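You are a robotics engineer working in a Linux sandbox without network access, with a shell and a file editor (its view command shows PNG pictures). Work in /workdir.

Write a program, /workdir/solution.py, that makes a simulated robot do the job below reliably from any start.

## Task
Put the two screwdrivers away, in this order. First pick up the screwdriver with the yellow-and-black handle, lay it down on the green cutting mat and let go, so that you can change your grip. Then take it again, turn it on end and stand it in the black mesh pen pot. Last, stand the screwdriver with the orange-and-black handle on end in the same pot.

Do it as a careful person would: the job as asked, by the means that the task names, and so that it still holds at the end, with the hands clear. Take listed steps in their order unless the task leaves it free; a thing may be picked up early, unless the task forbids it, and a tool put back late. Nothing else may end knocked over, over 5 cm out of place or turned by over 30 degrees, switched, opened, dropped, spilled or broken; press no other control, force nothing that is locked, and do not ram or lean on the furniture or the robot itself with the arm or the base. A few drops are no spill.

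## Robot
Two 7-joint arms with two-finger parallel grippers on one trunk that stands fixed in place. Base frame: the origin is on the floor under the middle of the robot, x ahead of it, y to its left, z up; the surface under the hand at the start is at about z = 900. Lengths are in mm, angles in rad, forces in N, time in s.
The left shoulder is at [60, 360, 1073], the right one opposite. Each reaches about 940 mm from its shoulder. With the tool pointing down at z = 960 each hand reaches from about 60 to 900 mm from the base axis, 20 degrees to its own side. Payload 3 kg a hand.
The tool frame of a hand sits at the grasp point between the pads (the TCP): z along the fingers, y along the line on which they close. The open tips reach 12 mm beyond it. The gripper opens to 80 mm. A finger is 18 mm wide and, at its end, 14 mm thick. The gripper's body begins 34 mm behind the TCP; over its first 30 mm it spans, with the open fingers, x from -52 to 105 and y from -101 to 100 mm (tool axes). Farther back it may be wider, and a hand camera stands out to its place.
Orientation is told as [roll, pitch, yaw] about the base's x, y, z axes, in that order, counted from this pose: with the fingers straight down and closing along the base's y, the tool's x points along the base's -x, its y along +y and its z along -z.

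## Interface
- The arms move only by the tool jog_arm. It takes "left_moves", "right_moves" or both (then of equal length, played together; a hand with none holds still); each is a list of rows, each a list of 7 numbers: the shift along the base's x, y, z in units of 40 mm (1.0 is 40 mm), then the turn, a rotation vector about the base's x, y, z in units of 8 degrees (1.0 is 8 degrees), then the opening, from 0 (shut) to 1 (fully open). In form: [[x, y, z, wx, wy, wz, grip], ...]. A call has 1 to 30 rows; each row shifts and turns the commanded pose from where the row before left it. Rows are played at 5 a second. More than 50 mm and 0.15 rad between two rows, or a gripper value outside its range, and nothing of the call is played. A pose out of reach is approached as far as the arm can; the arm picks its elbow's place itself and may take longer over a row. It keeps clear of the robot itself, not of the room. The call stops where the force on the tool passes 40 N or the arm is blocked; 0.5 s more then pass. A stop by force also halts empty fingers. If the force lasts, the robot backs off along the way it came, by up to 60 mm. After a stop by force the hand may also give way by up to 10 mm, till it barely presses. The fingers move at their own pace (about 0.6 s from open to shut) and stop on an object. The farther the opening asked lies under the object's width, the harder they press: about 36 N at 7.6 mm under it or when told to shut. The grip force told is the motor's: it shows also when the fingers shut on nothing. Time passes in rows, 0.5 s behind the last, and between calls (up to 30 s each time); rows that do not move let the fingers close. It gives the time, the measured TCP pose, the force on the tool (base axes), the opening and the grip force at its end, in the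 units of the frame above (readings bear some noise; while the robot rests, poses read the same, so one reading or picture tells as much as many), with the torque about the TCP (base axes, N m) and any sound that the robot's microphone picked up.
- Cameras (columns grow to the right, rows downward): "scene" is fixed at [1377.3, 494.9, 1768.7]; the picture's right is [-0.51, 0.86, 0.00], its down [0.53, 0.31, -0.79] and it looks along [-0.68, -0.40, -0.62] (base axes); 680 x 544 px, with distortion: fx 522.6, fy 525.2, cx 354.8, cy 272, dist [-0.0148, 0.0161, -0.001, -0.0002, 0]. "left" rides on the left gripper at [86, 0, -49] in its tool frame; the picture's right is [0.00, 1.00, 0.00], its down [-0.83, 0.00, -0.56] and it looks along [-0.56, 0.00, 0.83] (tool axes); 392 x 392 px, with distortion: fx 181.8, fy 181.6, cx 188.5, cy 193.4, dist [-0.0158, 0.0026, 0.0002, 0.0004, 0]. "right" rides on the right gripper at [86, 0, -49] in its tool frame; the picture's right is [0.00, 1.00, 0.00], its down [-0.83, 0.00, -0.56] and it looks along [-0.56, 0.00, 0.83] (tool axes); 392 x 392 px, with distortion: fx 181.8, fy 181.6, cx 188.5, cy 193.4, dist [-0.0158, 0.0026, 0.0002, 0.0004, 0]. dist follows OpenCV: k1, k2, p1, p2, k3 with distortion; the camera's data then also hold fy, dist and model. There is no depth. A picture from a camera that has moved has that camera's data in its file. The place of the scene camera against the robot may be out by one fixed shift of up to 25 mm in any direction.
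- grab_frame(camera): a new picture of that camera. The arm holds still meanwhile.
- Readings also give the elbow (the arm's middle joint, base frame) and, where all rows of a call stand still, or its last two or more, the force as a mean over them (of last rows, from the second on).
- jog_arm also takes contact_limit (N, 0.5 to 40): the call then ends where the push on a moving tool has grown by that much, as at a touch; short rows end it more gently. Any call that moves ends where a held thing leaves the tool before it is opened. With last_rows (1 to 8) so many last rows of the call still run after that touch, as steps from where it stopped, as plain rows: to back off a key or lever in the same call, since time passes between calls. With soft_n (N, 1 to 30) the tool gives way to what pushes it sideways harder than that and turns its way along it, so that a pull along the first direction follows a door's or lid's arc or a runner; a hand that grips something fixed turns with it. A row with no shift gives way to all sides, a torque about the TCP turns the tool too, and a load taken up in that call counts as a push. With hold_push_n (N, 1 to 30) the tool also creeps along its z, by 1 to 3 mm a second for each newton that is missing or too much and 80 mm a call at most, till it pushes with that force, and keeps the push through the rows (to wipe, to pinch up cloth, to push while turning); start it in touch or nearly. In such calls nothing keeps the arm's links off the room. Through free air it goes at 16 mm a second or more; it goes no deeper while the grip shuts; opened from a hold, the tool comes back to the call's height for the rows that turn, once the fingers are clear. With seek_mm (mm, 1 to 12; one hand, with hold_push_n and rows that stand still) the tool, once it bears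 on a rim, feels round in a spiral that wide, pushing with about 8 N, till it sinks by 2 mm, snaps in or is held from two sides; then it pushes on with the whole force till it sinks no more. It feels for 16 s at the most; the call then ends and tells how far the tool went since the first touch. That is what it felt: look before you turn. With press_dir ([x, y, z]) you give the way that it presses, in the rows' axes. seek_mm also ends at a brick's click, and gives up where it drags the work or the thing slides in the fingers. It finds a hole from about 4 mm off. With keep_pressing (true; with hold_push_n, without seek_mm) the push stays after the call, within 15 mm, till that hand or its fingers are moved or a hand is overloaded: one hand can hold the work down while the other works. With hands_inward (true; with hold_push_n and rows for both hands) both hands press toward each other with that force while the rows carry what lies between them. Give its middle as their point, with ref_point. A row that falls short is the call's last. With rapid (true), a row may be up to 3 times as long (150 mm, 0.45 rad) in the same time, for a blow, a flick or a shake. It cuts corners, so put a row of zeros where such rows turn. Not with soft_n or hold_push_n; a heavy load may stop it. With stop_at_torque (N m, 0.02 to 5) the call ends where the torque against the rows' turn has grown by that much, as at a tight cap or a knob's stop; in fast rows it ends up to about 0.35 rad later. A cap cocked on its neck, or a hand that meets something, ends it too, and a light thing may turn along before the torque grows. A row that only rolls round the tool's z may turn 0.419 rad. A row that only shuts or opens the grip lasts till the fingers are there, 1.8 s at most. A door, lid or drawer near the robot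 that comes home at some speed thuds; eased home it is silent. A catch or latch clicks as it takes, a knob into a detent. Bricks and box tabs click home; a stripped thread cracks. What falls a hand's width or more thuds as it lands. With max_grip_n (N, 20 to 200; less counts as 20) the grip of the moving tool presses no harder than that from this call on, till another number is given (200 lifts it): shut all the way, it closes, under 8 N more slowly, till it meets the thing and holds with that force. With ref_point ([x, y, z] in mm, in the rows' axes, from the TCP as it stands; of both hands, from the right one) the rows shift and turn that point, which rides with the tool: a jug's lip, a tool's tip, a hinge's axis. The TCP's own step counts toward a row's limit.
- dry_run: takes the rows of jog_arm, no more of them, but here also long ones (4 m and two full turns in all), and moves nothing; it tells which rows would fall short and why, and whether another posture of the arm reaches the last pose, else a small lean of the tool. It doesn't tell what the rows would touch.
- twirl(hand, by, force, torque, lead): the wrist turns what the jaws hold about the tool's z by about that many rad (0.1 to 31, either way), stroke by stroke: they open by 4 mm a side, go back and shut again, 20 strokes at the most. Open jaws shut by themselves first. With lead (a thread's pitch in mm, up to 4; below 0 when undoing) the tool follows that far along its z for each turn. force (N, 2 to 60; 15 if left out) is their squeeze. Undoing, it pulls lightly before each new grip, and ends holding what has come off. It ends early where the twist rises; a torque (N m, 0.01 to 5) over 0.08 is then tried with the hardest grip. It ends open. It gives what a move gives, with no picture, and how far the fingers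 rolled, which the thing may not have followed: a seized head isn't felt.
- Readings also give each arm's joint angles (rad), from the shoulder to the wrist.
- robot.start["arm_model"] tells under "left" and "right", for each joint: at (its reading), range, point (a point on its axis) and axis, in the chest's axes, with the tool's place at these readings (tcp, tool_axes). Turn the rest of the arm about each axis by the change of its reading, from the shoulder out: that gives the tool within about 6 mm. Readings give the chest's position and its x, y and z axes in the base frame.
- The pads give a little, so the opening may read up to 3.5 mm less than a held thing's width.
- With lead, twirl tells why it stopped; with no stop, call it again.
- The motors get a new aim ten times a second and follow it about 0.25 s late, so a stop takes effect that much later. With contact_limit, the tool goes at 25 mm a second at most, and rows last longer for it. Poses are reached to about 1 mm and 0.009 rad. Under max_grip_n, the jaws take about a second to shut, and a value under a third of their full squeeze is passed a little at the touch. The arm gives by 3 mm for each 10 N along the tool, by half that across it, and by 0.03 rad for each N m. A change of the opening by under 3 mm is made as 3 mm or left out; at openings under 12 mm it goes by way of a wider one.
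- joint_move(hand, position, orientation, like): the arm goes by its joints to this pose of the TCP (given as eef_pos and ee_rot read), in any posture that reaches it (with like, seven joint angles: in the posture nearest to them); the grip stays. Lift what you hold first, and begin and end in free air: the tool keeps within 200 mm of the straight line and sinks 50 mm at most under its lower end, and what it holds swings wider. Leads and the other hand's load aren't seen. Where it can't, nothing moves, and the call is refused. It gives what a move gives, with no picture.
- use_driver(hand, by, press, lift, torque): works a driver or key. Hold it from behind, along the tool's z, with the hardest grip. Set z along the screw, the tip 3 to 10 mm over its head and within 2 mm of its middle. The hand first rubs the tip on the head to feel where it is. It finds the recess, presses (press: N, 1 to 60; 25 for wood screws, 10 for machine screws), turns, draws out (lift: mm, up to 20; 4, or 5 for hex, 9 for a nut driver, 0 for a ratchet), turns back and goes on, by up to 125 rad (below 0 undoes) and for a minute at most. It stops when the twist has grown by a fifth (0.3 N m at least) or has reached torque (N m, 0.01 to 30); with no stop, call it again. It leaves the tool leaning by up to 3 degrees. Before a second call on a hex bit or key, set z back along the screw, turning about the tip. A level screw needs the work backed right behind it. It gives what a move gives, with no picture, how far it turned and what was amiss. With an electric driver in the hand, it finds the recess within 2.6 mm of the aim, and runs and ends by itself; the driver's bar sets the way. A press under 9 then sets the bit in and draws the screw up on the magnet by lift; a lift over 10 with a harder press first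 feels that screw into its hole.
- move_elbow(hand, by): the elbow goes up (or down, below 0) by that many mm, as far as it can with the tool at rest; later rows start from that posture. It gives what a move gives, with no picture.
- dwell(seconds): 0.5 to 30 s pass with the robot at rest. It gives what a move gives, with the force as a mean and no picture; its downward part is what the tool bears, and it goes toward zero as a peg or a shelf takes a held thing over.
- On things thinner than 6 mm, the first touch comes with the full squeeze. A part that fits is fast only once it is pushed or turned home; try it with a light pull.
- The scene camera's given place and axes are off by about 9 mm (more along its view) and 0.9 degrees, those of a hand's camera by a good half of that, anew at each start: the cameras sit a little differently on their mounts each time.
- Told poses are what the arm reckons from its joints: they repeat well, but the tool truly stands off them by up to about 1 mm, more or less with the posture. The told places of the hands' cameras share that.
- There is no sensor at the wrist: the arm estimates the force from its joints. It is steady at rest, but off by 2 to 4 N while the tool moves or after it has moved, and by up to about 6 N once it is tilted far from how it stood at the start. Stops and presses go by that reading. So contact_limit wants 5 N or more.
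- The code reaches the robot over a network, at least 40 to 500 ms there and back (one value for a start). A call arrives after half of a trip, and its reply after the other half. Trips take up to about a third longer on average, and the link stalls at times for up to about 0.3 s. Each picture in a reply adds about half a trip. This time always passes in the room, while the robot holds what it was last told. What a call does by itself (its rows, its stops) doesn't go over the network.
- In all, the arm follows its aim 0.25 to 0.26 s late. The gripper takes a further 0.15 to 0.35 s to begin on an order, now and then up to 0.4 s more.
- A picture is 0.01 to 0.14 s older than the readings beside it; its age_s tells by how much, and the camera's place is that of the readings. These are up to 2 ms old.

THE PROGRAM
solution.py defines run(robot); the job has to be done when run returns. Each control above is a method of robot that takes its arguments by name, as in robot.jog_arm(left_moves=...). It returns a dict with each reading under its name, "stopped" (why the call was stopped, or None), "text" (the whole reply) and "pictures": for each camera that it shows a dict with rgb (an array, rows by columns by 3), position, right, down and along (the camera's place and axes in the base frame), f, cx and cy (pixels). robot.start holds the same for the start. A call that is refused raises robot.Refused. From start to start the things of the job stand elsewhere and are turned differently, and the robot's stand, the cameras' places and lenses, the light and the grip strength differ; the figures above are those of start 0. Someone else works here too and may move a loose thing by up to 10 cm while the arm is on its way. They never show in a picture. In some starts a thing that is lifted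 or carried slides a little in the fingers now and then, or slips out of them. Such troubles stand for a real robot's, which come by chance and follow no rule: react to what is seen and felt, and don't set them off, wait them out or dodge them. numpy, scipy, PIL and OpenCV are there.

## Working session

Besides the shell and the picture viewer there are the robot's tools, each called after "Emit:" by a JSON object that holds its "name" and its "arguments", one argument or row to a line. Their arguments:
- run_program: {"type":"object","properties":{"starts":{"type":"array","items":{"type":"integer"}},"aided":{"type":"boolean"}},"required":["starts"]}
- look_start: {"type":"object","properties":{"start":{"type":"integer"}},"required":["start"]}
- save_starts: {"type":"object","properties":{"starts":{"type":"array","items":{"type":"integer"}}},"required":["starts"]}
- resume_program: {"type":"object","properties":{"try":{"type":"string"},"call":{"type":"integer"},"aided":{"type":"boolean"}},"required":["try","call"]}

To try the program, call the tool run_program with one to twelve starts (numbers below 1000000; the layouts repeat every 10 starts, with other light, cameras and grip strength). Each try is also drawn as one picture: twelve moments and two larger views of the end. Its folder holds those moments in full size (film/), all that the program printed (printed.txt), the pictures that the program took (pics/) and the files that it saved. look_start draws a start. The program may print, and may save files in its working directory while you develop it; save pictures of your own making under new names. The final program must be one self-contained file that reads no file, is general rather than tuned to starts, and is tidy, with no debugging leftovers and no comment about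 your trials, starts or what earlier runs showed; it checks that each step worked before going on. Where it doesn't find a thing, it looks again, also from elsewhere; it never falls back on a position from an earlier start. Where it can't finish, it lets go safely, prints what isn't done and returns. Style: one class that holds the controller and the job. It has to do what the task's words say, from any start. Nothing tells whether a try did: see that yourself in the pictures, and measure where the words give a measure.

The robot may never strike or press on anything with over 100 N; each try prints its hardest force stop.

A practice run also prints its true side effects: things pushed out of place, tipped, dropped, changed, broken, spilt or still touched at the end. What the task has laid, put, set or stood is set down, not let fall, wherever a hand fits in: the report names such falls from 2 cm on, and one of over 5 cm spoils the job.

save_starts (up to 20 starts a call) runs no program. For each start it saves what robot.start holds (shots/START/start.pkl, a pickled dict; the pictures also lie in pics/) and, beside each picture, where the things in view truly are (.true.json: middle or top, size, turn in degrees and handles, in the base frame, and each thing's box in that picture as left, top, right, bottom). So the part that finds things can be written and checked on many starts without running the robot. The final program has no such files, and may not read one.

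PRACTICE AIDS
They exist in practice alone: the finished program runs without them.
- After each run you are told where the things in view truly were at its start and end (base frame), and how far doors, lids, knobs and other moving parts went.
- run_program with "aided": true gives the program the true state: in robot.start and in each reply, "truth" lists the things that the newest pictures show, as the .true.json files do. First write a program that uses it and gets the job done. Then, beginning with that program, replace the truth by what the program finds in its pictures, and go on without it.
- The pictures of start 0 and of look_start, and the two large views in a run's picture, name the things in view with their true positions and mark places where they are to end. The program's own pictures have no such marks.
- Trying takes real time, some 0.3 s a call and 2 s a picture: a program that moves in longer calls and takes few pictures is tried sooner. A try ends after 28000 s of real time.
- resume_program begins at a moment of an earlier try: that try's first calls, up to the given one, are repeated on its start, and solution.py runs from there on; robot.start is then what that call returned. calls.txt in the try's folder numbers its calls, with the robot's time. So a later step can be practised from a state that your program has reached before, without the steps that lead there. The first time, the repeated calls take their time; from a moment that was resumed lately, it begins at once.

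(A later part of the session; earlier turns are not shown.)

View /workdir/view/m.png

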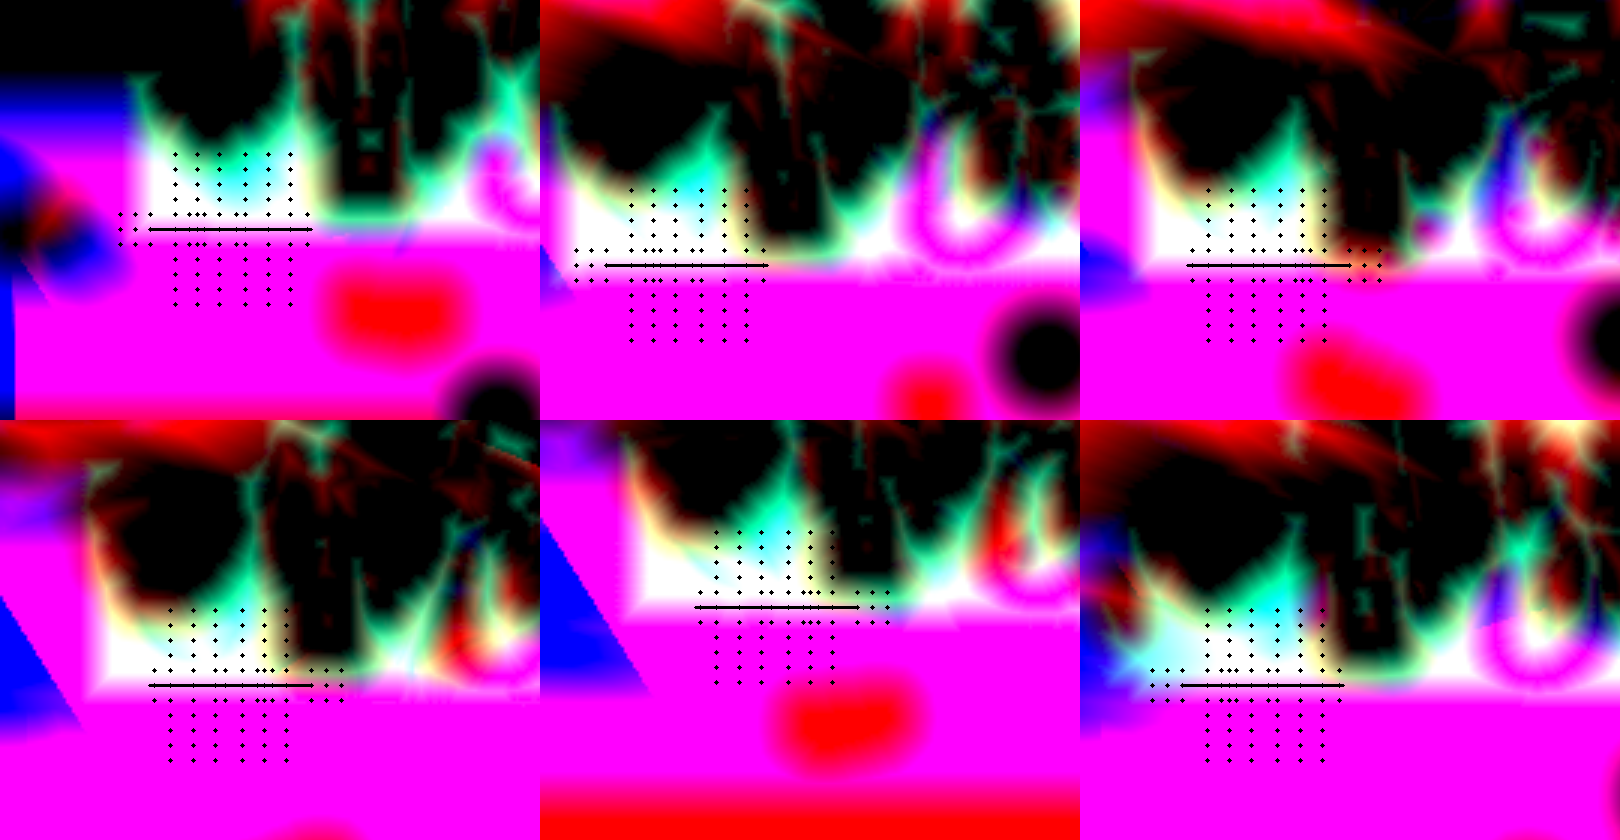

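Emit:
{"name": "run_program", "arguments": {
  "starts": [0,1,2,3,5,6],
  "aided": true
}}

```text
start 0: the program ran to its end; ended at 242 s after 122 calls; force stops 0; side effects: none; picture: runs/007_start0/film.png
truly, at the start (base frame, mm): flat screwdriver middle [475.0, 257.0, 915.0], turned -100.0 degrees; cutting mat middle [848.0, 198.0, 901.0], turned -90.0 degrees; pen pot middle [391.0, -111.0, 949.0], turned 29.0 degrees; cross screwdriver middle [431.0, -395.0, 915.0], turned -82.0 degrees; printed meter cover middle [665.0, 323.0, 928.0], turned 2.0 degrees; brass check valve middle [705.0, 250.0, 925.0], turned 96.0 degrees; programmer lid middle [649.0, -400.0, 959.0], turned to -0.0 degrees (shut 0.0, open 105.0); flash button middle [577.0, -443.0, 943.0], slid to -0.0 (shut 0.0, open 2.0); white probe lead middle [694.0, 86.0, 905.0]; brass union nut middle [725.0, 368.0, 926.0], turned to -0.0 degrees (shut 0.0, open 360.0); flow meter middle [788.0, 216.0, 932.0], turned 62.0 degrees; board programmer middle [635.0, -400.0, 927.0], turned -90.0 degrees; grey printed turbine body middle [731.0, 42.0, 921.0], turned 97.0 degrees
truly, at the end (base frame, mm): flat screwdriver middle [375.0, -91.0, 1010.0], turned 125.0 degrees; cutting mat middle [848.0, 198.0, 901.0], turned -90.0 degrees; pen pot middle [391.0, -110.0, 949.0], turned 30.0 degrees; cross screwdriver middle [405.0, -125.0, 1005.0], turned -65.0 degrees; flash button middle [577.0, -443.0, 943.0], slid to -0.0 (shut 0.0, open 2.0); hand pump plunger middle [666.0, -560.0, 1022.0], slid to -0.0 (shut 0.0, open 35.0); red vent tap middle [622.0, -642.0, 953.0], turned to 90.0 degrees (shut 0.0, open 90.0); programmer lid middle [649.0, -400.0, 959.0],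 turned to -0.0 degrees (shut 0.0, open 105.0); air proof tester middle [630.0, -600.0, 942.0], turned -90.0 degrees; brass port plug middle [666.0, -634.0, 960.0], turned -90.0 degrees; board programmer middle [635.0, -400.0, 927.0], turned -90.0 degrees
truly, parts that move: programmer lid turns from 0 (shut) to 105 (open) degrees: -0 at the start, -0 to -0 on the way, -0 at the end; flash button slides from 0 (shut) to 2 (open) mm: -0 at the start, -0 to -0 on the way, -0 at the end; brass union nut turns from 0 (shut) to 360 (open) degrees: -0 at the start, -0 to -0 on the way, -0 at the end; hand pump plunger slides from 0 (shut) to 35 (open) mm: -0 at the start, -0 to -0 on the way, -0 at the end; red vent tap turns from 0 (shut) to 90 (open) degrees: 90 at the start, 90 to 90 on the way, 90 at the end; logger rocker switch turns from -11 (shut) to 11 (open) degrees: -11 at the start, -11 to -11 on the way, -11 at the end; back nuts drawer slides from 0 (shut) to 105 (open) mm: 0 at the start, 0 to 0 on the way, 0 at the end; spare drawer slides from 0 (shut) to 105 (open) mm: 0 at the start, 0 to 0 on the way, 0 at the end
Setback: the yellow screwdriver slipped out of the fingers.
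Both screwdrivers stand in the pot.

start 1: the program ran to its end; ended at 201 s after 122 calls; force stops 0; side effects: none; picture: runs/007_start1/film.png
truly, at the start (base frame, mm): flat screwdriver middle [513.0, 292.0, 915.0], turned 87.0 degrees; cutting mat middle [898.0, 148.0, 901.0], turned -90.0 degrees; pen pot middle [365.0, 93.0, 949.0], turned -14.0 degrees; cross screwdriver middle [452.0, -112.0, 915.0], turned 100.0 degrees; display lens middle [678.0, -88.0, 904.0], turned 145.0 degrees; circuit board middle [771.0, -75.0, 906.0], turned 0.0 degrees; programmer lid middle [699.0, -450.0, 959.0], turned to -0.0 degrees (shut 0.0, open 105.0); four-pin plug middle [817.0, -149.0, 905.0], turned 20.0 degrees; printed meter cover middle [715.0, 273.0, 928.0], turned 2.0 degrees; grey printed turbine body middle [781.0, -8.0, 921.0], turned 97.0 degrees; board programmer middle [685.0, -450.0, 927.0], turned -90.0 degrees; white pressure sensor middle [853.0, -99.0, 922.0], turned 0.0 degrees; flash button middle [627.0, -493.0, 943.0], slid to -0.0 (shut 0.0, open 2.0); white probe lead middle [744.0, 36.0, 905.0]; four-core sensor lead middle [868.0, -145.0, 908.0]
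truly, at the end (base frame, mm): flat screwdriver middle [352.0, 115.0, 1010.0], turned 108.0 degrees; cutting mat middle [898.0, 148.0, 901.0], turned -90.0 degrees; pen pot middle [364.0, 94.0, 949.0], turned -15.0 degrees; cross screwdriver middle [375.0, 77.0, 1005.0], turned -61.0 degrees; hand pump plunger middle [716.0, -610.0, 1022.0], slid to -0.0 (shut 0.0, open 35.0); programmer lid middle [699.0, -450.0, 959.0], turned to -0.0 degrees (shut 0.0, open 105.0)
truly, parts that move: programmer lid turns from 0 (shut) to 105 (open) degrees: -0 at the start, -0 to -0 on the way, -0 at the end; flash button slides from 0 (shut) to 2 (open) mm: -0 at the start, -0 to -0 on the way, -0 at the end; hand pump plunger slides from 0 (shut) to 35 (open) mm: -0 at the start, -0 to -0 on the way, -0 at the end; brass union nut turns from 0 (shut) to 360 (open) degrees: -0 at the start, -0 to -0 on the way, -0 at the end; logger rocker switch turns from -11 (shut) to 11 (open) degrees: -11 at the start, -11 to -11 on the way, -11 at the end; meter power button slides from 0 (shut) to 1 (open) mm: -0 at the start, -0 to -0 on the way, -0 at the end
Both screwdrivers stand in the pot.

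start 2: the program crashed; ended at 590 s after 371 calls; force stops 0; side effects: pen pot tipped; pen pot was pushed out of place; screwdriver is still touched; picture: runs/007_start2/film.png
truly, at the start (base frame, mm): flat screwdriver middle [400.0, 239.0, 915.0], turned 3.0 degrees; cutting mat middle [848.0, 298.0, 901.0], turned -90.0 degrees; pen pot middle [448.0, 80.0, 949.0], turned 42.0 degrees; cross screwdriver middle [286.0, -266.0, 915.0], turned 98.0 degrees; printed meter cover middle [665.0, 423.0, 928.0], turned 2.0 degrees; brass check valve middle [705.0, 350.0, 925.0], turned 96.0 degrees; white probe lead middle [694.0, 186.0, 905.0]; brass union nut middle [725.0, 469.0, 926.0], turned to -0.0 degrees (shut 0.0, open 360.0); programmer lid middle [650.0, -300.0, 959.0], turned to -0.0 degrees (shut 0.0, open 105.0); display lens middle [628.0, 62.0, 904.0], turned 145.0 degrees; flow meter middle [788.0, 317.0, 932.0], turned 62.0 degrees; grey printed turbine body middle [731.0, 143.0, 921.0], turned 97.0 degrees; white printed meter body middle [793.0, 394.0, 921.0], turned 44.0 degrees; flash button middle [577.0, -343.0, 943.0], slid to -0.0 (shut 0.0, open 2.0); board programmer middle [635.0, -300.0, 927.0], turned -90.0 degrees; flanged brass meter body middle [777.0, 468.0, 921.0], turned 45.0 degrees
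truly, at the end (base frame, mm): flat screwdriver middle [448.0, -58.0, 916.0], turned -53.0 degrees; cutting mat middle [848.0, 298.0, 901.0], turned -90.0 degrees; pen pot middle [418.0, -3.0, 939.0], turned 26.0 degrees; cross screwdriver middle [415.0, -500.0, 1234.0], turned 179.0 degrees; hand pump plunger middle [666.0, -460.0, 1022.0], slid to -0.0 (shut 0.0, open 35.0); red vent tap middle [622.0, -542.0, 953.0], turned to 90.0 degrees (shut 0.0, open 90.0); flash button middle [577.0, -343.0, 943.0], slid to -0.0 (shut 0.0, open 2.0); brass port plug middle [666.0, -534.0, 960.0], turned -90.0 degrees; air proof tester middle [630.0, -500.0, 942.0], turned -90.0 degrees; printed meter cover middle [665.0, 423.0, 928.0], turned 2.0 degrees; programmer lid middle [650.0, -300.0, 959.0], turned to -0.0 degrees (shut 0.0, open 105.0)
truly, parts that move: brass union nut turns from 0 (shut) to 360 (open) degrees: -0 at the start, -0 to -0 on the way, -0 at the end; programmer lid turns from 0 (shut) to 105 (open) degrees: -0 at the start, -0 to -0 on the way, -0 at the end; flash button slides from 0 (shut) to 2 (open) mm: -0 at the start, -0 to -0 on the way, -0 at the end; hand pump plunger slides from 0 (shut) to 35 (open) mm: -0 at the start, -0 to -0 on the way, -0 at the end; red vent tap turns from 0 (shut) to 90 (open) degrees: 90 at the start, 90 to 90 on the way, 90 at the end; logger rocker switch turns from -11 (shut) to 11 (open) degrees: -11 at the start, -11 to -11 on the way, -11 at the end; ribbed union nut turns from 0 (shut) to 360 (open) degrees: 0 at the start, 0 to 0 on the way, 0 at the end; meter power button slides from 0 (shut) to 1 (open) mm: -0 at the start, -0 to -0 on the way, -0 at the end
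Setback: the yellow screwdriver slipped out of the fingers.
Setback: the yellow screwdriver slipped out of the fingers.
Setback: the yellow screwdriver slipped out of the fingers.
Setback: the orange screwdriver did not go down into the pot.
Setback: the orange screwdriver did not go down into the pot.
Setback: the orange screwdriver did not go down into the pot.
Setback: the pot was not found.
Traceback (most recent call last):
  File "solution.py", line 921, in run
    self.steps_left()[0][1]()
    ~~~~~~~~~~~~~~~~~~~~~~~^^
  File "solution.py", line 972, in w
    try: r=fn(*a,**k)
           ~~^^^^^^^^
  File "solution.py", line 869, in stand_in_pot
    self.line_up(hand, offset, way, back)
    ~~~~~~~~~~~~^^^^^^^^^^^^^^^^^^^^^^^^^
  File "solution.py", line 972, in w
    try: r=fn(*a,**k)
           ~~^^^^^^^^
  File "solution.py", line 819, in line_up
    self.find_pot(chain([view], self.sweep()))
    ~~~~~~~~~~~~~^^^^^^^^^^^^^^^^^^^^^^^^^^^^^
  File "solution.py", line 615, in find_pot
    raise RuntimeError("the pot was not found")
RuntimeError: the pot was not found

During handling of the above exception, another exception occurred:

Traceback (most recent call last):
  File "solution.py", line 984, in run
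    job.run()
    ~~~~~~~^^
  File "solution.py", line 929, in run
    self.stand_back()
    ~~~~~~~~~~~~~~~^^
  File "solution.py", line 972, in w
    try: r=fn(*a,**k)
           ~~^^^^^^^^
  File "solution.py", line 892, in stand_back
    self.lay_down(hand, on_mat=False)
    ~~~~~~~~~~~~~^^^^^^^^^^^^^^^^^^^^
  File "solution.py", line 780, in lay_down
    pose = self.choose_spot(hand, on_mat)
  File "solution.py", line 972, in w
    try: r=fn(*a,**k)
           ~~^^^^^^^^
  File "solution.py", line 737, in choose_spot
    room = self.room(plan_points(BENCH_Z + 50))
  File "solution.py", line 461, in room
    seen = sample(view.room, pixels, -50.0) * depth / view.focal[0]
                  ^^^^^^^^^
AttributeError: 'types.SimpleNamespace' object has no attribute 'room'

start 3: the program ran to its end; ended at 201 s after 128 calls; force stops 0; side effects: none; picture: runs/007_start3/film.png
truly, at the start (base frame, mm): flat screwdriver middle [379.0, 337.0, 915.0], turned -113.0 degrees; cutting mat middle [848.0, 248.0, 901.0], turned -90.0 degrees; pen pot middle [472.0, 27.0, 949.0], turned 5.0 degrees; cross screwdriver middle [454.0, -306.0, 915.0], turned -121.0 degrees; printed meter cover middle [665.0, 373.0, 928.0], turned 2.0 degrees; brass check valve middle [705.0, 300.0, 925.0], turned 96.0 degrees; brass union nut middle [725.0, 418.0, 926.0], turned to -0.0 degrees (shut 0.0, open 360.0); flow meter middle [788.0, 266.0, 932.0], turned 62.0 degrees; white printed meter body middle [793.0, 344.0, 921.0], turned 44.0 degrees; flanged brass meter body middle [777.0, 418.0, 921.0], turned 45.0 degrees; white probe lead middle [694.0, 136.0, 905.0]; logger rocker switch middle [800.0, 484.0, 930.0], turned to -11.0 degrees (shut -11.0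, open 11.0); pressure logger middle [771.0, 564.0, 937.0], turned -80.0 degrees; grey printed turbine body middle [731.0, 92.0, 921.0], turned 97.0 degrees; programmer lid middle [649.0, -350.0, 959.0], turned to -0.0 degrees (shut 0.0, open 105.0); display lens middle [628.0, 12.0, 904.0], turned 145.0 degrees
truly, at the end (base frame, mm): flat screwdriver middle [457.0, 46.0, 1010.0], turned 114.0 degrees; cutting mat middle [848.0, 248.0, 901.0], turned -90.0 degrees; pen pot middle [472.0, 27.0, 949.0], turned 5.0 degrees; cross screwdriver middle [483.0, 19.0, 1005.0], turned 129.0 degrees; hand pump plunger middle [666.0, -510.0, 1022.0], slid to -0.0 (shut 0.0, open 35.0); flash button middle [577.0, -393.0, 943.0], slid to -0.0 (shut 0.0, open 2.0); red vent tap middle [622.0, -592.0, 953.0], turned to 90.0 degrees (shut 0.0, open 90.0); brass port plug middle [666.0, -584.0, 960.0], turned -90.0 degrees; air proof tester middle [630.0, -550.0, 942.0], turned -90.0 degrees; programmer lid middle [649.0, -350.0, 959.0], turned to -0.0 degrees (shut 0.0, open 105.0); board programmer middle [635.0, -350.0, 927.0], turned -90.0 degrees; printed meter cover middle [665.0, 373.0, 928.0], turned 2.0 degrees
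truly, parts that move: brass union nut turns from 0 (shut) to 360 (open) degrees: -0 at the start, -0 to -0 on the way, -0 at the end; logger rocker switch turns from -11 (shut) to 11 (open) degrees: -11 at the start, -11 to -11 on the way, -11 at the end; programmer lid turns from 0 (shut) to 105 (open) degrees: -0 at the start, -0 to -0 on the way, -0 at the end; hand pump plunger slides from 0 (shut) to 35 (open) mm: -0 at the start, -0 to -0 on the way, -0 at the end; flash button slides from 0 (shut) to 2 (open) mm: -0 at the start, -0 to -0 on the way, -0 at the end; red vent tap turns from 0 (shut) to 90 (open) degrees: 90 at the start, 90 to 90 on the way, 90 at the end; back nuts drawer slides from 0 (shut) to 105 (open) mm: 0 at the start, 0 to 0 on the way, 0 at the end; ribbed union nut turns from 0 (shut) to 360 (open) degrees: 0 at the start, 0 to 0 on the way, 0 at the end
Setback: the orange screwdriver slipped out of the fingers.
Both screwdrivers stand in the pot.

start 5: the program ran to its end; ended at 512 s after 255 calls; force stops 0; side effects: none; picture: runs/007_start5/film.png
truly, at the start (base frame, mm): flat screwdriver middle [333.0, 316.0, 915.0], turned -65.0 degrees; cutting mat middle [848.0, 198.0, 901.0], turned -90.0 degrees; pen pot middle [475.0, -101.0, 949.0], turned -113.0 degrees; cross screwdriver middle [355.0, -312.0, 915.0], turned 109.0 degrees; printed meter cover middle [665.0, 323.0, 928.0], turned 2.0 degrees; brass check valve middle [705.0, 250.0, 925.0], turned 96.0 degrees; programmer lid middle [649.0, -400.0, 959.0], turned to -0.0 degrees (shut 0.0, open 105.0); brass union nut middle [725.0, 368.0, 926.0], turned to -0.0 degrees (shut 0.0, open 360.0); display lens middle [628.0, -38.0,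 904.0], turned 145.0 degrees; board programmer middle [635.0, -400.0, 927.0], turned -90.0 degrees; flash button middle [577.0, -443.0, 943.0], slid to -0.0 (shut 0.0, open 2.0); four-pin plug middle [767.0, -99.0, 905.0], turned 20.0 degrees; circuit board middle [721.0, -25.0, 906.0], turned 0.0 degrees; flow meter middle [788.0, 216.0, 932.0], turned 62.0 degrees; white printed meter body middle [793.0, 294.0, 921.0], turned 44.0 degrees; flanged brass meter body middle [777.0, 368.0, 921.0], turned 45.0 degrees
truly, at the end (base frame, mm): flat screwdriver middle [333.0, 316.0, 915.0], turned -65.0 degrees; cutting mat middle [848.0, 198.0, 901.0], turned -90.0 degrees; pen pot middle [475.0, -101.0, 949.0], turned -113.0 degrees; cross screwdriver middle [355.0, -312.0, 915.0], turned 109.0 degrees; hand pump plunger middle [666.0, -560.0, 1022.0], slid to -0.0 (shut 0.0, open 35.0); red vent tap middle [622.0, -642.0, 953.0], turned to 90.0 degrees (shut 0.0, open 90.0); programmer lid middle [649.0, -400.0, 959.0], turned to -0.0 degrees (shut 0.0, open 105.0); air proof tester middle [630.0, -600.0, 942.0], turned -90.0 degrees; board programmer middle [635.0, -400.0, 927.0], turned -90.0 degrees; brass port plug middle [666.0, -634.0, 960.0], turned -90.0 degrees
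truly, parts that move: programmer lid turns from 0 (shut) to 105 (open) degrees: -0 at the start, -0 to -0 on the way, -0 at the end; brass union nut turns from 0 (shut) to 360 (open) degrees: -0 at the start, -0 to -0 on the way, -0 at the end; flash button slides from 0 (shut) to 2 (open) mm: -0 at the start, -0 to -0 on the way, -0 at the end; hand pump plunger slides from 0 (shut) to 35 (open) mm: -0 at the start, -0 to -0 on the way, -0 at the end; ribbed union nut turns from 0 (shut) to 360 (open) degrees: 0 at the start, 0 to 0 on the way, 0 at the end; red vent tap turns from 0 (shut) to 90 (open) degrees: 90 at the start, 90 to 90 on the way, 90 at the end
Setback: the left arm cannot reach [ 500. -138. 1111.].
Setback: the left arm cannot reach [ 500. -138. 1111.].
Setback: the left arm cannot reach [ 500. -138. 1111.].
Setback: the left arm cannot reach [ 500. -138. 1111.].
Setback: the left arm cannot reach [ 500. -138. 1111.].
Setback: the left arm cannot reach [ 500. -138. 1111.].
Setback: the left arm cannot reach [ 500. -138. 1111.].
Setback: the left arm cannot reach [ 500. -138. 1111.].
Setback: the left arm cannot reach [ 500. -137. 1111.].
Setback: the left arm cannot reach [ 500. -138. 1111.].
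Setback: the left arm cannot reach [ 500. -138. 1111.].
Setback: the left arm cannot reach [ 500. -138. 1111.].
Setback: the left arm cannot reach [ 500. -138. 1111.].
Setback: the left arm cannot reach [ 500. -138. 1111.].
Not done: look the bench over; lay the yellow screwdriver on the mat; stand the yellow screwdriver in the pot; stand the orange screwdriver in the pot.

start 6: the program crashed; ended at 220 s after 130 calls; force stops 0; side effects: pen pot was pushed out of place; screwdriver is still touched; picture: runs/007_start6/film.png
truly, at the start (base frame, mm): flat screwdriver middle [531.0, 289.0, 915.0], turned -80.0 degrees; cutting mat middle [948.0, 198.0, 901.0], turned -90.0 degrees; pen pot middle [438.0, -86.0, 949.0], turned -29.0 degrees; cross screwdriver middle [432.0, -343.0, 915.0], turned -35.0 degrees; programmer lid middle [749.0, -400.0, 959.0], turned to -0.0 degrees (shut 0.0, open 105.0); flash button middle [677.0, -443.0, 943.0], slid to -0.0 (shut 0.0, open 2.0); board programmer middle [735.0, -400.0, 927.0], turned -90.0 degrees; printed meter cover middle [765.0, 323.0, 928.0], turned 2.0 degrees; brass check valve middle [805.0, 250.0, 925.0], turned 96.0 degrees
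truly, at the end (base frame, mm): flat screwdriver middle [503.0, -387.0, 997.0], turned -107.0 degrees; cutting mat middle [948.0, 198.0, 901.0], turned -90.0 degrees; pen pot middle [512.0, -360.0, 949.0], turned -30.0 degrees; cross screwdriver middle [504.0, -350.0, 1129.0], turned -65.0 degrees; flash button middle [677.0, -443.0, 943.0], slid to -0.0 (shut 0.0, open 2.0); programmer lid middle [749.0, -400.0, 959.0], turned to -0.0 degrees (shut 0.0, open 105.0); board programmer middle [735.0, -400.0, 927.0], turned -90.0 degrees; hand pump plunger middle [766.0, -560.0, 1022.0], slid to -0.0 (shut 0.0, open 35.0); air proof tester middle [730.0, -600.0, 942.0], turned -90.0 degrees; red vent tap middle [722.0, -642.0, 953.0], turned to 90.0 degrees (shut 0.0, open 90.0); brass port plug middle [766.0, -634.0, 960.0], turned -90.0 degrees
truly, parts that move: programmer lid turns from 0 (shut) to 105 (open) degrees: -0 at the start, -0 to -0 on the way, -0 at the end; flash button slides from 0 (shut) to 2 (open) mm: -0 at the start, -0 to -0 on the way, -0 at the end; brass union nut turns from 0 (shut) to 360 (open) degrees: -0 at the start, -0 to -0 on the way, -0 at the end; hand pump plunger slides from 0 (shut) to 35 (open) mm: -0 at the start, -0 to -0 on the way, -0 at the end; logger rocker switch turns from -11 (shut) to 11 (open) degrees: -11 at the start, -11 to -11 on the way, -11 at the end; back nuts drawer slides from 0 (shut) to 105 (open) mm: 0 at the start, 0 to 0 on the way, 0 at the end; spacers drawer slides from 0 (shut) to 105 (open) mm: 0 at the start, 0 to 0 on the way, 0 at the end; spare drawer slides from 0 (shut) to 105 (open) mm: 0 at the start, 0 to 0 on the way, 0 at the end
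Setback: the orange screwdriver did not go down into the pot.
Traceback (most recent call last):
  File "solution.py", line 921, in run
    self.steps_left()[0][1]()
    ~~~~~~~~~~~~~~~~~~~~~~~^^
  File "solution.py", line 972, in w
    try: r=fn(*a,**k)
           ~~^^^^^^^^
  File "solution.py", line 876, in stand_in_pot
    raise RuntimeError(f"the {name} screwdriver did not go down into the pot")
RuntimeError: the orange screwdriver did not go down into the pot

During handling of the above exception, another exception occurred:

Traceback (most recent call last):
  File "solution.py", line 984, in run
    job.run()
    ~~~~~~~^^
  File "solution.py", line 929, in run
    self.stand_back()
    ~~~~~~~~~~~~~~~^^
  File "solution.py", line 972, in w
    try: r=fn(*a,**k)
           ~~^^^^^^^^
  File "solution.py", line 892, in stand_back
    self.lay_down(hand, on_mat=False)
    ~~~~~~~~~~~~~^^^^^^^^^^^^^^^^^^^^
  File "solution.py", line 780, in lay_down
    pose = self.choose_spot(hand, on_mat)
  File "solution.py", line 972, in w
    try: r=fn(*a,**k)
           ~~^^^^^^^^
  File "solution.py", line 737, in choose_spot
    room = self.room(plan_points(BENCH_Z + 50))
  File "solution.py", line 461, in room
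    seen = sample(view.room, pixels, -50.0) * depth / view.focal[0]
                  ^^^^^^^^^
AttributeError: 'types.SimpleNamespace' object has no attribute 'room'
```

```bash
cd /workdir; for s in 0 3; do echo == $s; grep -v '^    fit' runs/007_start$s/log.txt | grep -B9 -A9 -m1 'RAISED' | cut -c1-230; done
```

```text
== 0
PIC v17 left call 52 yellow butt [573.8, 566.0, 918.0] way [-0.02, -1.0, 0.0] orange butt [416.2, -291.1, 915.0] way [0.14, -0.99, 0.0] pot [391.0, -111.0, 949.0] tilt 0
still_there(yellow,left) -> {butt=[574.2, 563.8, 918.5] way=[-0.01, -1.0, 0.0] match=0.82 black=0.95} [0.0s]
  jog 53 left n1  t 92.7 at [571.5, 418.9, 990.3] w 57.5 g 0.0 F [-0.6, 0.1, 0.9] q7 1.682  
  jog 54 left n16 6.0 t 96.8 at [572.0, 418.6, 920.3] w 57.5 g 0.0 F [1.4, -1.5, 0.0] q7 1.77  
PIC v18 left call 55 yellow butt [573.8, 566.0, 918.0] way [-0.02, -1.0, 0.0] orange butt [416.2, -291.1, 915.0] way [0.14, -0.99, 0.0] pot [391.0, -111.0, 949.0] tilt 0
still_there(yellow,left) -> {butt=[572.8, 556.8, 918.5] way=[-0.0, -1.0, 0.0] match=0.77 black=0.83} [0.0s]
  jog 56 left n1  t 99.2 at [572.1, 418.7, 920.1] w 5.2 g 36.2 F [1.6, -1.7, -0.3] q7 1.77  
pick_up(yellow) -> left [0.4s]
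  jog 57 left n7  t 100.9 at [570.8, 418.8, 1005.3] w 0.0 g 23.2 F [0.6, -1.1, 0.0] q7 1.676 stopped in row 5 (left hand): the held thing left the tool; the commanded pose is now the measured one 
stand_in_pot RAISED RuntimeError('the yellow screwdriver slipped out of the fingers')
  jog 58 left n1  t 102.6 at [570.9, 418.8, 1005.3] w 80.0 g 0.1 F [0.6, -1.1, 0.1] q7 1.676  
  jog 59 left n2  t 103.9 at [571.1, 419.2, 1060.2] w 80.0 g 0.2 F [1.0, 0.4, 0.6] q7 1.628  
  jog 60 left n14  t 107.5 at [379.8, 499.7, 1250.6] w 80.0 g 0.0 F [0.1, -0.9, -0.3] q7 -0.213  
stand_back() -> None [0.0s]
  jog 61 left n13  t 111.1 at [570.7, 457.5, 1120.5] w 80.0 g 0.0 F [-1.4, -0.4, 1.1] q7 1.368  
PIC v19 left call 62 yellow butt [567.8, 565.0, 918.0] way [-0.02, -1.0, 0.0] orange butt [416.2, -291.1, 915.0] way [0.14, -0.99, 0.0] pot [391.0, -111.0, 949.0] tilt 0
see_lying(yellow) -> {butt=[568.0, 564.4, 918.5] way=[0.0, -1.0, 0.0] match=0.82 black=0.95} [0.0s]
choose_grip(left,yellow) -> (145.00,0.21,1) [0.0s]
  jog 64 left n6  t 114.4 at [568.7, 419.1, 1000.3] w 58.0 g 0.1 F [-0.5, -0.3, 0.3] q7 1.691  
== 3
PIC v25 right call 83 yellow butt [460.7, 33.0, 900.8] way [-0.03, 0.12, 0.99] orange butt [508.3, -216.1, 915.0] way [-0.52, -0.86, 0.0] pot [472.0, 27.0, 949.0] tilt 0
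still_there(orange,right) -> {butt=[508.0, -218.1, 915.5] way=[-0.53, -0.85, 0.0] match=0.82 black=0.87} [0.0s]
  jog 84 right n1  t 128.4 at [431.3, -341.7, 985.7] w 58.0 g 0.1 F [-0.9, 1.2, -0.2] q7 -0.93  
  jog 85 right n16 6.0 t 132.2 at [431.3, -341.4, 917.3] w 58.0 g 0.1 F [-2.5, 0.4, -1.7] q7 -1.045  
PIC v26 right call 86 yellow butt [460.7, 33.0, 900.8] way [-0.03, 0.12, 0.99] orange butt [508.3, -216.1, 915.0] way [-0.52, -0.86, 0.0] pot [472.0, 27.0, 949.0] tilt 0
still_there(orange,right) -> {butt=[501.3, -223.5, 915.5] way=[-0.5, -0.87, 0.0] match=0.75 black=0.64} [0.0s]
  jog 87 right n1  t 134.0 at [431.3, -341.4, 917.4] w 5.2 g 24.1 F [-2.6, 0.5, -1.8] q7 -1.045  
pick_up(orange) -> right [0.5s]
  jog 88 right n13  t 135.9 at [431.0, -341.5, 1051.8] w 0.0 g 17.6 F [-0.9, 0.4, -0.5] q7 -0.885 stopped in row 7 (right hand): the held thing left the tool; the commanded pose is now the measured one 
stand_in_pot RAISED RuntimeError('the orange screwdriver slipped out of the fingers')
  jog 89 right n1  t 137.4 at [431.0, -341.5, 1051.6] w 80.0 g 0.0 F [-1.2, 0.7, -1.4] q7 -0.885  
  jog 90 right n4  t 138.8 at [430.8, -341.8, 1176.3] w 80.0 g 0.0 F [-3.8, 0.1, -1.3] q7 -0.845  
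  jog 91 right n10  t 141.3 at [379.7, -499.7, 1250.5] w 80.0 g 0.1 F [-1.6, -0.2, 0.4] q7 -0.192  
stand_back() -> None [0.0s]
  jog 92 right n8  t 143.6 at [451.2, -309.0, 1175.1] w 80.0 g 0.1 F [-2.5, 1.2, -1.2] q7 -0.771  
  jog 93 right n2  t 144.5 at [450.3, -308.6, 1120.7] w 80.0 g 0.0 F [-0.5, 1.9, -0.7] q7 -0.771  
PIC v27 right call 94 yellow butt [460.7, 33.0, 900.8] way [-0.03, 0.12, 0.99] orange butt [525.0, -317.0, 920.9] way [-0.75, -0.65, -0.12] pot [472.0, 27.0, 949.0] tilt 0
see_lying(orange) -> {butt=[527.2, -316.7, 915.5] way=[-0.78, -0.63, 0.0] match=0.84 black=0.94} [0.0s]
  jog 95 right n2  t 146.0 at [451.1, -308.7, 1176.1] w 80.0 g 0.1 F [-1.3, -0.3, -0.5] q7 -0.757  
```

```bash
cd /workdir; echo == 2; grep -v '^    fit' runs/007_start2/log.txt | grep -B3 -A12 'RAISED.*slipped' | grep -v 'RAISED' | grep 'w [0-3]\.\|stopped\|PIC\|SOUND\|see_lying' | cut -c1-230 | head -30; echo == 6;  grep -v '^    fit' runs/007_start6/log.txt | sed -n '/pick_up(orange)/,$p' | cut -c1-210 | head -40
```

```text
== 2
  jog 43 left n7  t 71.8 at [359.9, 159.6, 989.6] w 0.0 g 20.7 F [1.4, -0.1, -1.5] q7 -2.461 stopped in row 4 (left hand): the held thing left the tool; the commanded pose is now the measured one 
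PIC v16 left call 48 yellow butt [297.1, 171.5, 915.0] way [1.0, -0.05, 0.0] orange butt [300.8, -369.9, 915.0] way [-0.14, 0.99, 0.0] pot [448.0, 80.0, 949.0] tilt 0
see_lying(yellow) -> {butt=[299.7, 170.7, 915.5] way=[1.0, -0.05, 0.0] match=0.82 black=0.93} [0.0s]
PIC v17 left call 51 yellow butt [297.1, 171.5, 915.0] way [1.0, -0.05, 0.0] orange butt [300.8, -369.9, 915.0] way [-0.14, 0.99, 0.0] pot [448.0, 80.0, 949.0] tilt 0
  jog 57 left n7  t 95.6 at [356.7, 167.7, 993.7] w 0.0 g 18.1 F [0.8, 0.3, -1.5] q7 -2.484 stopped in row 5 (left hand): the held thing left the tool; the commanded pose is now the measured one 
PIC v19 left call 62 yellow butt [292.1, 174.5, 915.0] way [1.0, -0.05, 0.0] orange butt [300.8, -369.9, 915.0] way [-0.14, 0.99, 0.0] pot [448.0, 80.0, 949.0] tilt 0
see_lying(yellow) -> {butt=[295.5, 174.6, 915.5] way=[1.0, -0.05, 0.0] match=0.83 black=0.93} [0.0s]
PIC v20 left call 65 yellow butt [292.1, 174.5, 915.0] way [1.0, -0.05, 0.0] orange butt [300.8, -369.9, 915.0] way [-0.14, 0.99, 0.0] pot [448.0, 80.0, 949.0] tilt 0
  jog 74 left n22 6.0 t 129.9 at [573.2, 505.9, 944.2] w 0.0 g 18.5 F [1.4, 0.9, 5.3] q7 -1.923 stopped in row 18 (left hand): the force on the tool changed by as much as was asked; the commanded pose now l 
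PIC v22 left call 79 yellow butt [573.2, 441.0, 918.0] way [0.02, 1.0, 0.0] orange butt [300.8, -369.9, 915.0] way [-0.14, 0.99, 0.0] pot [448.0, 80.0, 949.0] tilt 0
see_lying(yellow) -> {butt=[577.1, 442.9, 918.5] way=[-0.02, 1.0, 0.0] match=0.80 black=0.94} [0.0s]
PIC v23 left call 82 yellow butt [573.2, 441.0, 918.0] way [0.02, 1.0, 0.0] orange butt [300.8, -369.9, 915.0] way [-0.14, 0.99, 0.0] pot [448.0, 80.0, 949.0] tilt 0
== 6
pick_up(orange) -> right [0.5s]
  jog 77 right n13  t 135.6 at [465.3, -367.0, 1170.1] w 5.1 g 32.9 F [-0.2, -0.2, 1.3] q7 -2.37  
  jog 78 right n25  t 141.1 at [486.0, -172.0, 1169.4] w 5.1 g 32.9 F [-0.3, -1.3, 0.8] q7 1.122  
  jog 79 right n15  t 144.7 at [485.0, -171.9, 1168.6] w 5.1 g 33.2 F [-1.9, -1.9, 1.7] q7 0.887  
  jog 80 left n21  t 149.6 at [487.4, 111.3, 1176.9] w 80.1 g 0.2 F [1.1, -1.5, -1.9] q7 0.995  
  jog 81 left n2  t 150.6 at [487.2, 109.9, 1109.9] w 80.1 g 0.1 F [1.4, -0.8, -0.5] q7 0.85  
PIC v24 left call 82 yellow butt [426.2, -76.7, 902.3] way [0.32, -0.17, 0.93] orange butt [486.8, -171.0, 1022.0] way [-0.02, 0.0, 1.0] pot [437.0, -84.0, 949.0] tilt 0
see_pot() -> {foot=[437.2, -81.3, 900.0] rim=0.23 base=0.32 match=0.55} [0.1s]
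see_held(right) -> {butt=[491.3, -179.1, 1020.6] way=[-0.09, 0.12, 0.99] match=0.83 black=0.87} [0.0s]
  jog 83 right n8  t 153.0 at [422.8, -80.7, 1170.9] w 5.1 g 32.8 F [-3.6, -2.0, 3.6] q7 0.906  
PIC v25 left call 84 yellow butt [426.2, -76.7, 902.3] way [0.32, -0.17, 0.93] orange butt [415.4, -64.8, 1025.7] way [0.05, -0.11, 0.99] pot [437.0, -84.0, 949.0] tilt 0
see_pot() -> {foot=[436.8, -81.8, 900.0] rim=0.20 base=0.32 match=0.52} [0.1s]
see_held(right) -> {butt=[418.8, -69.8, 1022.3] way=[-0.0, -0.02, 1.0] match=0.82 black=0.93} [0.0s]
  jog 85 right n1  t 154.0 at [421.3, -79.2, 1171.9] w 5.1 g 33.1 F [-2.3, -1.6, 2.7] q7 0.913  
PIC v26 left call 86 yellow butt [426.2, -76.7, 902.3] way [0.32, -0.17, 0.93] orange butt [420.0, -69.5, 1026.1] way [0.0, -0.05, 1.0] pot [437.0, -84.0, 949.0] tilt 0
see_pot() -> {foot=[436.8, -81.9, 900.0] rim=0.19 base=0.32 match=0.51} [0.1s]
see_held(right) -> {butt=[421.8, -73.2, 1023.0] way=[-0.03, 0.01, 1.0] match=0.82 black=0.93} [0.0s]
line_up(right) -> None [0.3s]
  jog 87 right n30 6.0 t 158.0 at [420.8, -78.8, 1109.8] w 5.1 g 33.4 F [-2.7, -1.1, 2.0] q7 0.791 stopped in row 16 (right hand): the force on the tool changed by as much as was asked; the commanded pose now  
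  jog 88 right n16 6.0 t 159.0 at [421.0, -78.9, 1108.3] w 5.1 g 33.0 F [-2.0, -2.1, 2.3] q7 0.787 stopped in row 2 (right hand): the force on the tool changed by as much as was asked; the commanded pose now l 
  jog 89 right n15 6.0 t 160.1 at [421.4, -78.7, 1107.1] w 5.4 g 32.7 F [-1.9, -2.9, 3.3] q7 0.782 stopped in row 3 (right hand): the force on the tool changed by as much as was asked; the commanded pose now l 
  jog 90 right n15 13.0 t 161.3 at [422.0, -79.2, 1106.4] w 5.4 g 32.8 F [-2.0, -3.0, 5.7] q7 0.78 stopped in row 3 (right hand): the force on the tool changed by as much as was asked; the commanded pose now l 
  jog 91 right n15 13.0 t 162.5 at [421.6, -80.1, 1104.4] w 5.4 g 33.2 F [-2.2, -1.6, 2.7] q7 0.777 stopped in row 3 (right hand): the force on the tool changed by as much as was asked; the commanded pose now l
  jog 92 right n15 13.0 t 163.7 at [421.0, -79.2, 1102.9] w 5.4 g 32.7 F [-2.6, -3.0, 3.3] q7 0.77 stopped in row 3 (right hand): the force on the tool changed by as much as was asked; the commanded pose now l 
  jog 93 right n14 13.0 t 164.8 at [421.4, -79.8, 1102.3] w 5.4 g 33.1 F [-2.8, -1.8, 5.7] q7 0.768 stopped in row 3 (right hand): the force on the tool changed by as much as was asked; the commanded pose now l
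PIC v27 left call 94 yellow butt [413.2, -63.3, 903.7] way [0.38, -0.3, 0.88] orange butt [414.4, -60.0, 957.0] way [0.05, -0.12, 0.99] pot [430.0, -81.0, 949.0] tilt 1
see_pot() -> {foot=[430.8, -79.5, 900.0] rim=0.14 base=0.30 match=0.44} [0.1s]
see_held(right) -> {butt=[420.0, -69.5, 952.3] way=[-0.04, 0.01, 1.0] match=0.79 black=0.95} [0.0s]
sink(right) -> False [0.1s]
  jog 95 right n7  t 167.0 at [421.0, -77.9, 1171.6] w 5.4 g 33.3 F [-2.1, -0.8, 0.1] q7 0.913  
PIC v28 left call 96 yellow butt [409.9, -56.7, 971.7] way [0.38, -0.37, 0.85] orange butt [413.4, -58.0, 1026.0] way [0.05, -0.12, 0.99] pot [428.0, -78.0, 1016.0] tilt 3
see_pot() -> None [0.1s]
  jog 97 right n19  t 171.6 at [379.0, -499.7, 1249.7] w 5.4 g 32.7 F [-0.5, 0.9, 2.0] q7 -0.244  
  jog 98 left n2  t 172.6 at [487.6, 109.6, 1175.9] w 80.1 g 0.1 F [0.7, -2.0, -2.3] q7 0.988  
  jog 99 left n16  t 176.3 at [513.4, 300.8, 1241.6] w 80.1 g 0.2 F [-0.4, 0.1, -0.7] q7 0.15  
PIC v29 left call 100 yellow butt [516.0, -325.7, 903.4] way [0.0, -0.54, 0.84] orange butt [508.4, -500.0, 1177.1] way [-0.88, 0.0, 0.48] pot [517.0, -356.0, 949.0] tilt 0
see_pot() -> None [0.1s]
PIC v30 scene call 101 yellow butt [516.0, -325.7, 903.4] way [0.0, -0.54, 0.84] orange butt [508.4, -500.0, 1177.1] way [-0.88, 0.0, 0.48] pot [517.0, -356.0, 949.0] tilt 0
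see_pot() -> {foot=[511.1, -352.9, 900.0] rim=0.24 base=0.39 match=0.63} [0.1s]
  jog 102 left n6  t 178.5 at [379.2, 498.9, 1249.7] w 80.1 g 0.1 F [1.2, 0.6, 0.6] q7 -0.424  
```

```bash
cd /workdir; grep -v '^    fit' runs/007_start2/log.txt | sed -n '/jog 36 /,/jog 78 /p' | grep 'jog\|choose' | cut -c1-150;  echo == 6;  grep -v '^    fit' runs/007_start6/log.txt | sed -n '/jog 48 /,/stand_in_pot(yellow)/p' | cut -c1-170 | sed 's/orange butt.*pot \[/pot [/'
```

```text
  jog 36 left n6  t 63.9 at [360.4, 158.7, 997.2] w 58.1 g 0.1 F [0.2, 0.2, 0.1] q7 -2.466  
  jog 38 left n1  t 64.9 at [359.8, 159.5, 986.7] w 58.1 g 0.1 F [0.9, 0.1, -1.3] q7 -2.47  
  jog 39 left n16 6.0 t 68.6 at [360.4, 159.4, 916.7] w 58.1 g 0.2 F [1.6, -0.7, 0.5] q7 -2.48  
  jog 41 left n1  t 70.4 at [360.3, 159.4, 916.9] w 32.4 g 26.3 F [1.2, 0.8, 0.6] q7 -2.477  
choose_spot(left) -> ([572.0, 506.4, 919.9],arr) [0.1s]
  jog 43 left n7  t 71.8 at [359.9, 159.6, 989.6] w 0.0 g 20.7 F [1.4, -0.1, -1.5] q7 -2.461 stopped in row 4 (left hand): the held thing left the too
  jog 44 left n1  t 73.2 at [359.7, 159.7, 989.3] w 79.6 g 0.0 F [1.3, 0.4, -1.5] q7 -2.461  
  jog 45 left n2  t 74.1 at [360.1, 159.8, 1060.6] w 79.6 g 0.2 F [0.7, -1.0, -2.6] q7 -2.459  
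  jog 46 left n25  t 79.7 at [379.9, 499.7, 1250.5] w 79.6 g 0.0 F [1.4, 0.3, -0.7] q7 -0.33  
  jog 47 left n25  t 85.2 at [407.7, 156.7, 1120.4] w 79.6 g 0.0 F [-0.4, 0.7, -0.8] q7 -2.548  
choose_grip(left,yellow) -> (58.00,0.00,1) [0.0s]
  jog 50 left n6  t 87.5 at [357.9, 169.0, 997.3] w 57.7 g 0.1 F [0.6, -0.5, 0.3] q7 -2.491  
  jog 52 left n1  t 88.5 at [356.8, 167.6, 986.8] w 57.7 g 0.0 F [1.5, -0.5, -0.9] q7 -2.494  
  jog 53 left n16 6.0 t 92.3 at [357.0, 167.8, 915.9] w 57.7 g 0.0 F [2.2, 1.0, -0.1] q7 -2.508  
  jog 55 left n1  t 94.1 at [356.7, 167.8, 916.1] w 32.4 g 26.1 F [2.8, 1.2, -0.6] q7 -2.498  
choose_spot(left) -> ([572.0, 505.6, 919.1],arr) [0.1s]
  jog 57 left n7  t 95.6 at [356.7, 167.7, 993.7] w 0.0 g 18.1 F [0.8, 0.3, -1.5] q7 -2.484 stopped in row 5 (left hand): the held thing left the tool
  jog 58 left n1  t 97.6 at [356.6, 167.7, 993.9] w 79.6 g 0.0 F [0.8, 0.4, -1.4] q7 -2.485  
  jog 59 left n2  t 98.6 at [356.6, 167.5, 1059.8] w 79.6 g 0.0 F [-0.1, -0.3, -0.2] q7 -2.484  
  jog 60 left n25  t 104.1 at [379.4, 499.9, 1249.8] w 79.6 g 0.1 F [0.3, -0.8, -0.4] q7 -0.351  
  jog 61 left n25  t 109.7 at [406.8, 165.0, 1119.9] w 79.6 g 0.1 F [0.6, -0.3, -0.1] q7 -2.573  
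choose_grip(left,yellow) -> (58.00,0.00,1) [0.0s]
  jog 64 left n6  t 111.9 at [352.9, 171.4, 996.9] w 57.7 g 0.0 F [1.3, 0.9, 0.2] q7 -2.517  
  jog 66 left n1  t 113.0 at [352.8, 172.8, 986.7] w 57.7 g 0.0 F [-0.7, -0.2, 0.7] q7 -2.519  
  jog 67 left n16 6.0 t 116.7 at [352.7, 171.2, 916.7] w 57.7 g 0.0 F [0.3, 0.8, 0.7] q7 -2.532  
  jog 69 left n1  t 118.5 at [352.7, 171.2, 916.9] w 32.4 g 26.5 F [0.3, 0.8, 0.9] q7 -2.534  
choose_spot(left) -> ([572.0, 506.4, 919.9],arr) [0.1s]
  jog 71 left n7  t 120.7 at [352.5, 170.8, 1049.7] w 32.4 g 26.3 F [0.7, -0.9, -1.3] q7 -2.52  
  jog 72 left n17  t 124.6 at [571.8, 506.1, 1050.0] w 32.0 g 25.4 F [-0.9, -0.6, -1.4] q7 -1.845  
  jog 73 left n3  t 125.8 at [572.4, 505.8, 1009.4] w 32.0 g 26.0 F [0.7, 0.4, -0.8] q7 -1.862  
  jog 74 left n22 6.0 t 129.9 at [573.2, 505.9, 944.2] w 0.0 g 18.5 F [1.4, 0.9, 5.3] q7 -1.923 stopped in row 18 (left hand): the force on the tool c
  jog 75 left n1  t 131.7 at [573.0, 505.8, 944.3] w 79.6 g 0.0 F [0.6, 0.2, -0.5] q7 -1.922  
  jog 76 left n3  t 132.8 at [571.9, 505.8, 1058.0] w 79.6 g 0.1 F [0.5, 0.8, 0.2] q7 -1.836  
  jog 77 left n13  t 136.1 at [379.4, 500.8, 1250.6] w 79.6 g 0.0 F [0.7, 0.0, -2.8] q7 -0.286  
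  jog 78 left n13  t 139.2 at [573.2, 554.1, 1120.3] w 79.6 g 0.0 F [1.8, 0.4, -1.0] q7 -1.915  
== 6
  jog 48 left n7  t 77.7 at [670.6, 485.6, 1050.0] w 5.1 g 33.3 F [1.2, 0.1, -1.8] q7 -1.936  
  jog 49 left n21  t 82.5 at [485.8, 19.5, 1049.8] w 5.1 g 33.0 F [1.1, 1.4, -1.6] q7 1.564  
  jog 50 left n15  t 86.2 at [486.1, 19.4, 1167.3] w 5.1 g 33.5 F [0.1, -2.6, -2.0] q7 0.909  
  jog 51 right n21  t 91.0 at [490.7, -277.8, 1110.4] w 80.1 g 0.0 F [-2.6, -0.1, 3.6] q7 0.771  
PIC v16 right call 52 yellow butt [491.5, 4.9, 1019.5] way [-0.05, 0.08, 1.0] pot [438.0, -86.0, 949.0] tilt 0
see_pot() -> {foot=[437.2, -85.7, 900.0] rim=0.30 base=0.35 match=0.66} [0.1s]
see_held(left) -> {butt=[494.1, 9.2, 1020.1] way=[-0.09, 0.0, 1.0] match=0.83 black=0.91} [0.0s]
  jog 53 left n7  t 93.2 at [427.7, -50.3, 1169.1] w 5.1 g 33.2 F [0.7, -0.1, -1.5] q7 0.873  
PIC v17 right call 54 yellow butt [426.0, -77.4, 1023.5] way [0.0, 0.17, 0.99] pot [438.0, -86.0, 949.0] tilt 0
see_pot() -> {foot=[437.4, -85.7, 900.0] rim=0.30 base=0.34 match=0.65} [0.1s]
see_held(left) -> {butt=[428.3, -73.5, 1023.9] way=[-0.03, 0.12, 0.99] match=0.86 black=0.94} [0.0s]
line_up(left) -> None [0.2s]
  jog 55 left n30 6.0 t 99.9 at [428.0, -50.9, 1048.0] w 5.1 g 32.9 F [0.0, -2.5, 0.9] q7 0.642 stopped in row 29 (left hand): the force on the tool changed by as much as
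PIC v18 right call 56 yellow butt [427.0, -77.1, 902.5] way [0.0, 0.16, 0.99] pot [437.0, -84.0, 949.0] tilt 0
see_pot() -> {foot=[435.8, -83.0, 900.0] rim=0.26 base=0.35 match=0.61} [0.1s]
see_held(left) -> {butt=[428.6, -75.0, 903.3] way=[-0.03, 0.12, 0.99] match=0.80 black=0.93} [0.0s]
sink(left) -> True [0.1s]
  jog 57 left n1  t 101.1 at [428.0, -50.7, 1047.9] w 16.2 g 0.0 F [-0.2, -1.8, 0.9] q7 0.642  
  jog 58 left n1  t 102.3 at [428.0, -50.7, 1048.0] w 36.0 g 0.0 F [-0.3, -1.8, 0.8] q7 0.642  
  jog 59 left n7  t 104.2 at [477.2, 36.3, 1054.4] w 36.0 g 0.0 F [-0.8, -2.5, 0.1] q7 0.663  
  jog 60 left n1  t 106.1 at [476.7, 36.5, 1054.4] w 80.1 g 0.0 F [-0.4, -2.2, -0.5] q7 0.661  
PIC v19 left call 61 yellow butt [426.2, -76.7, 902.3] way [0.32, -0.17, 0.93] pot [437.0, -84.0, 949.0] tilt 0
PIC v20 right call 62 yellow butt [426.2, -76.7, 902.3] way [0.32, -0.17, 0.93] pot [437.0, -84.0, 949.0] tilt 0
see_standing(yellow) -> [18.1, -9.4, -0.0] [0.0s]
see_standing(orange) -> None [0.0s]
stand_in_pot(yellow) -> None [0.8s]
```

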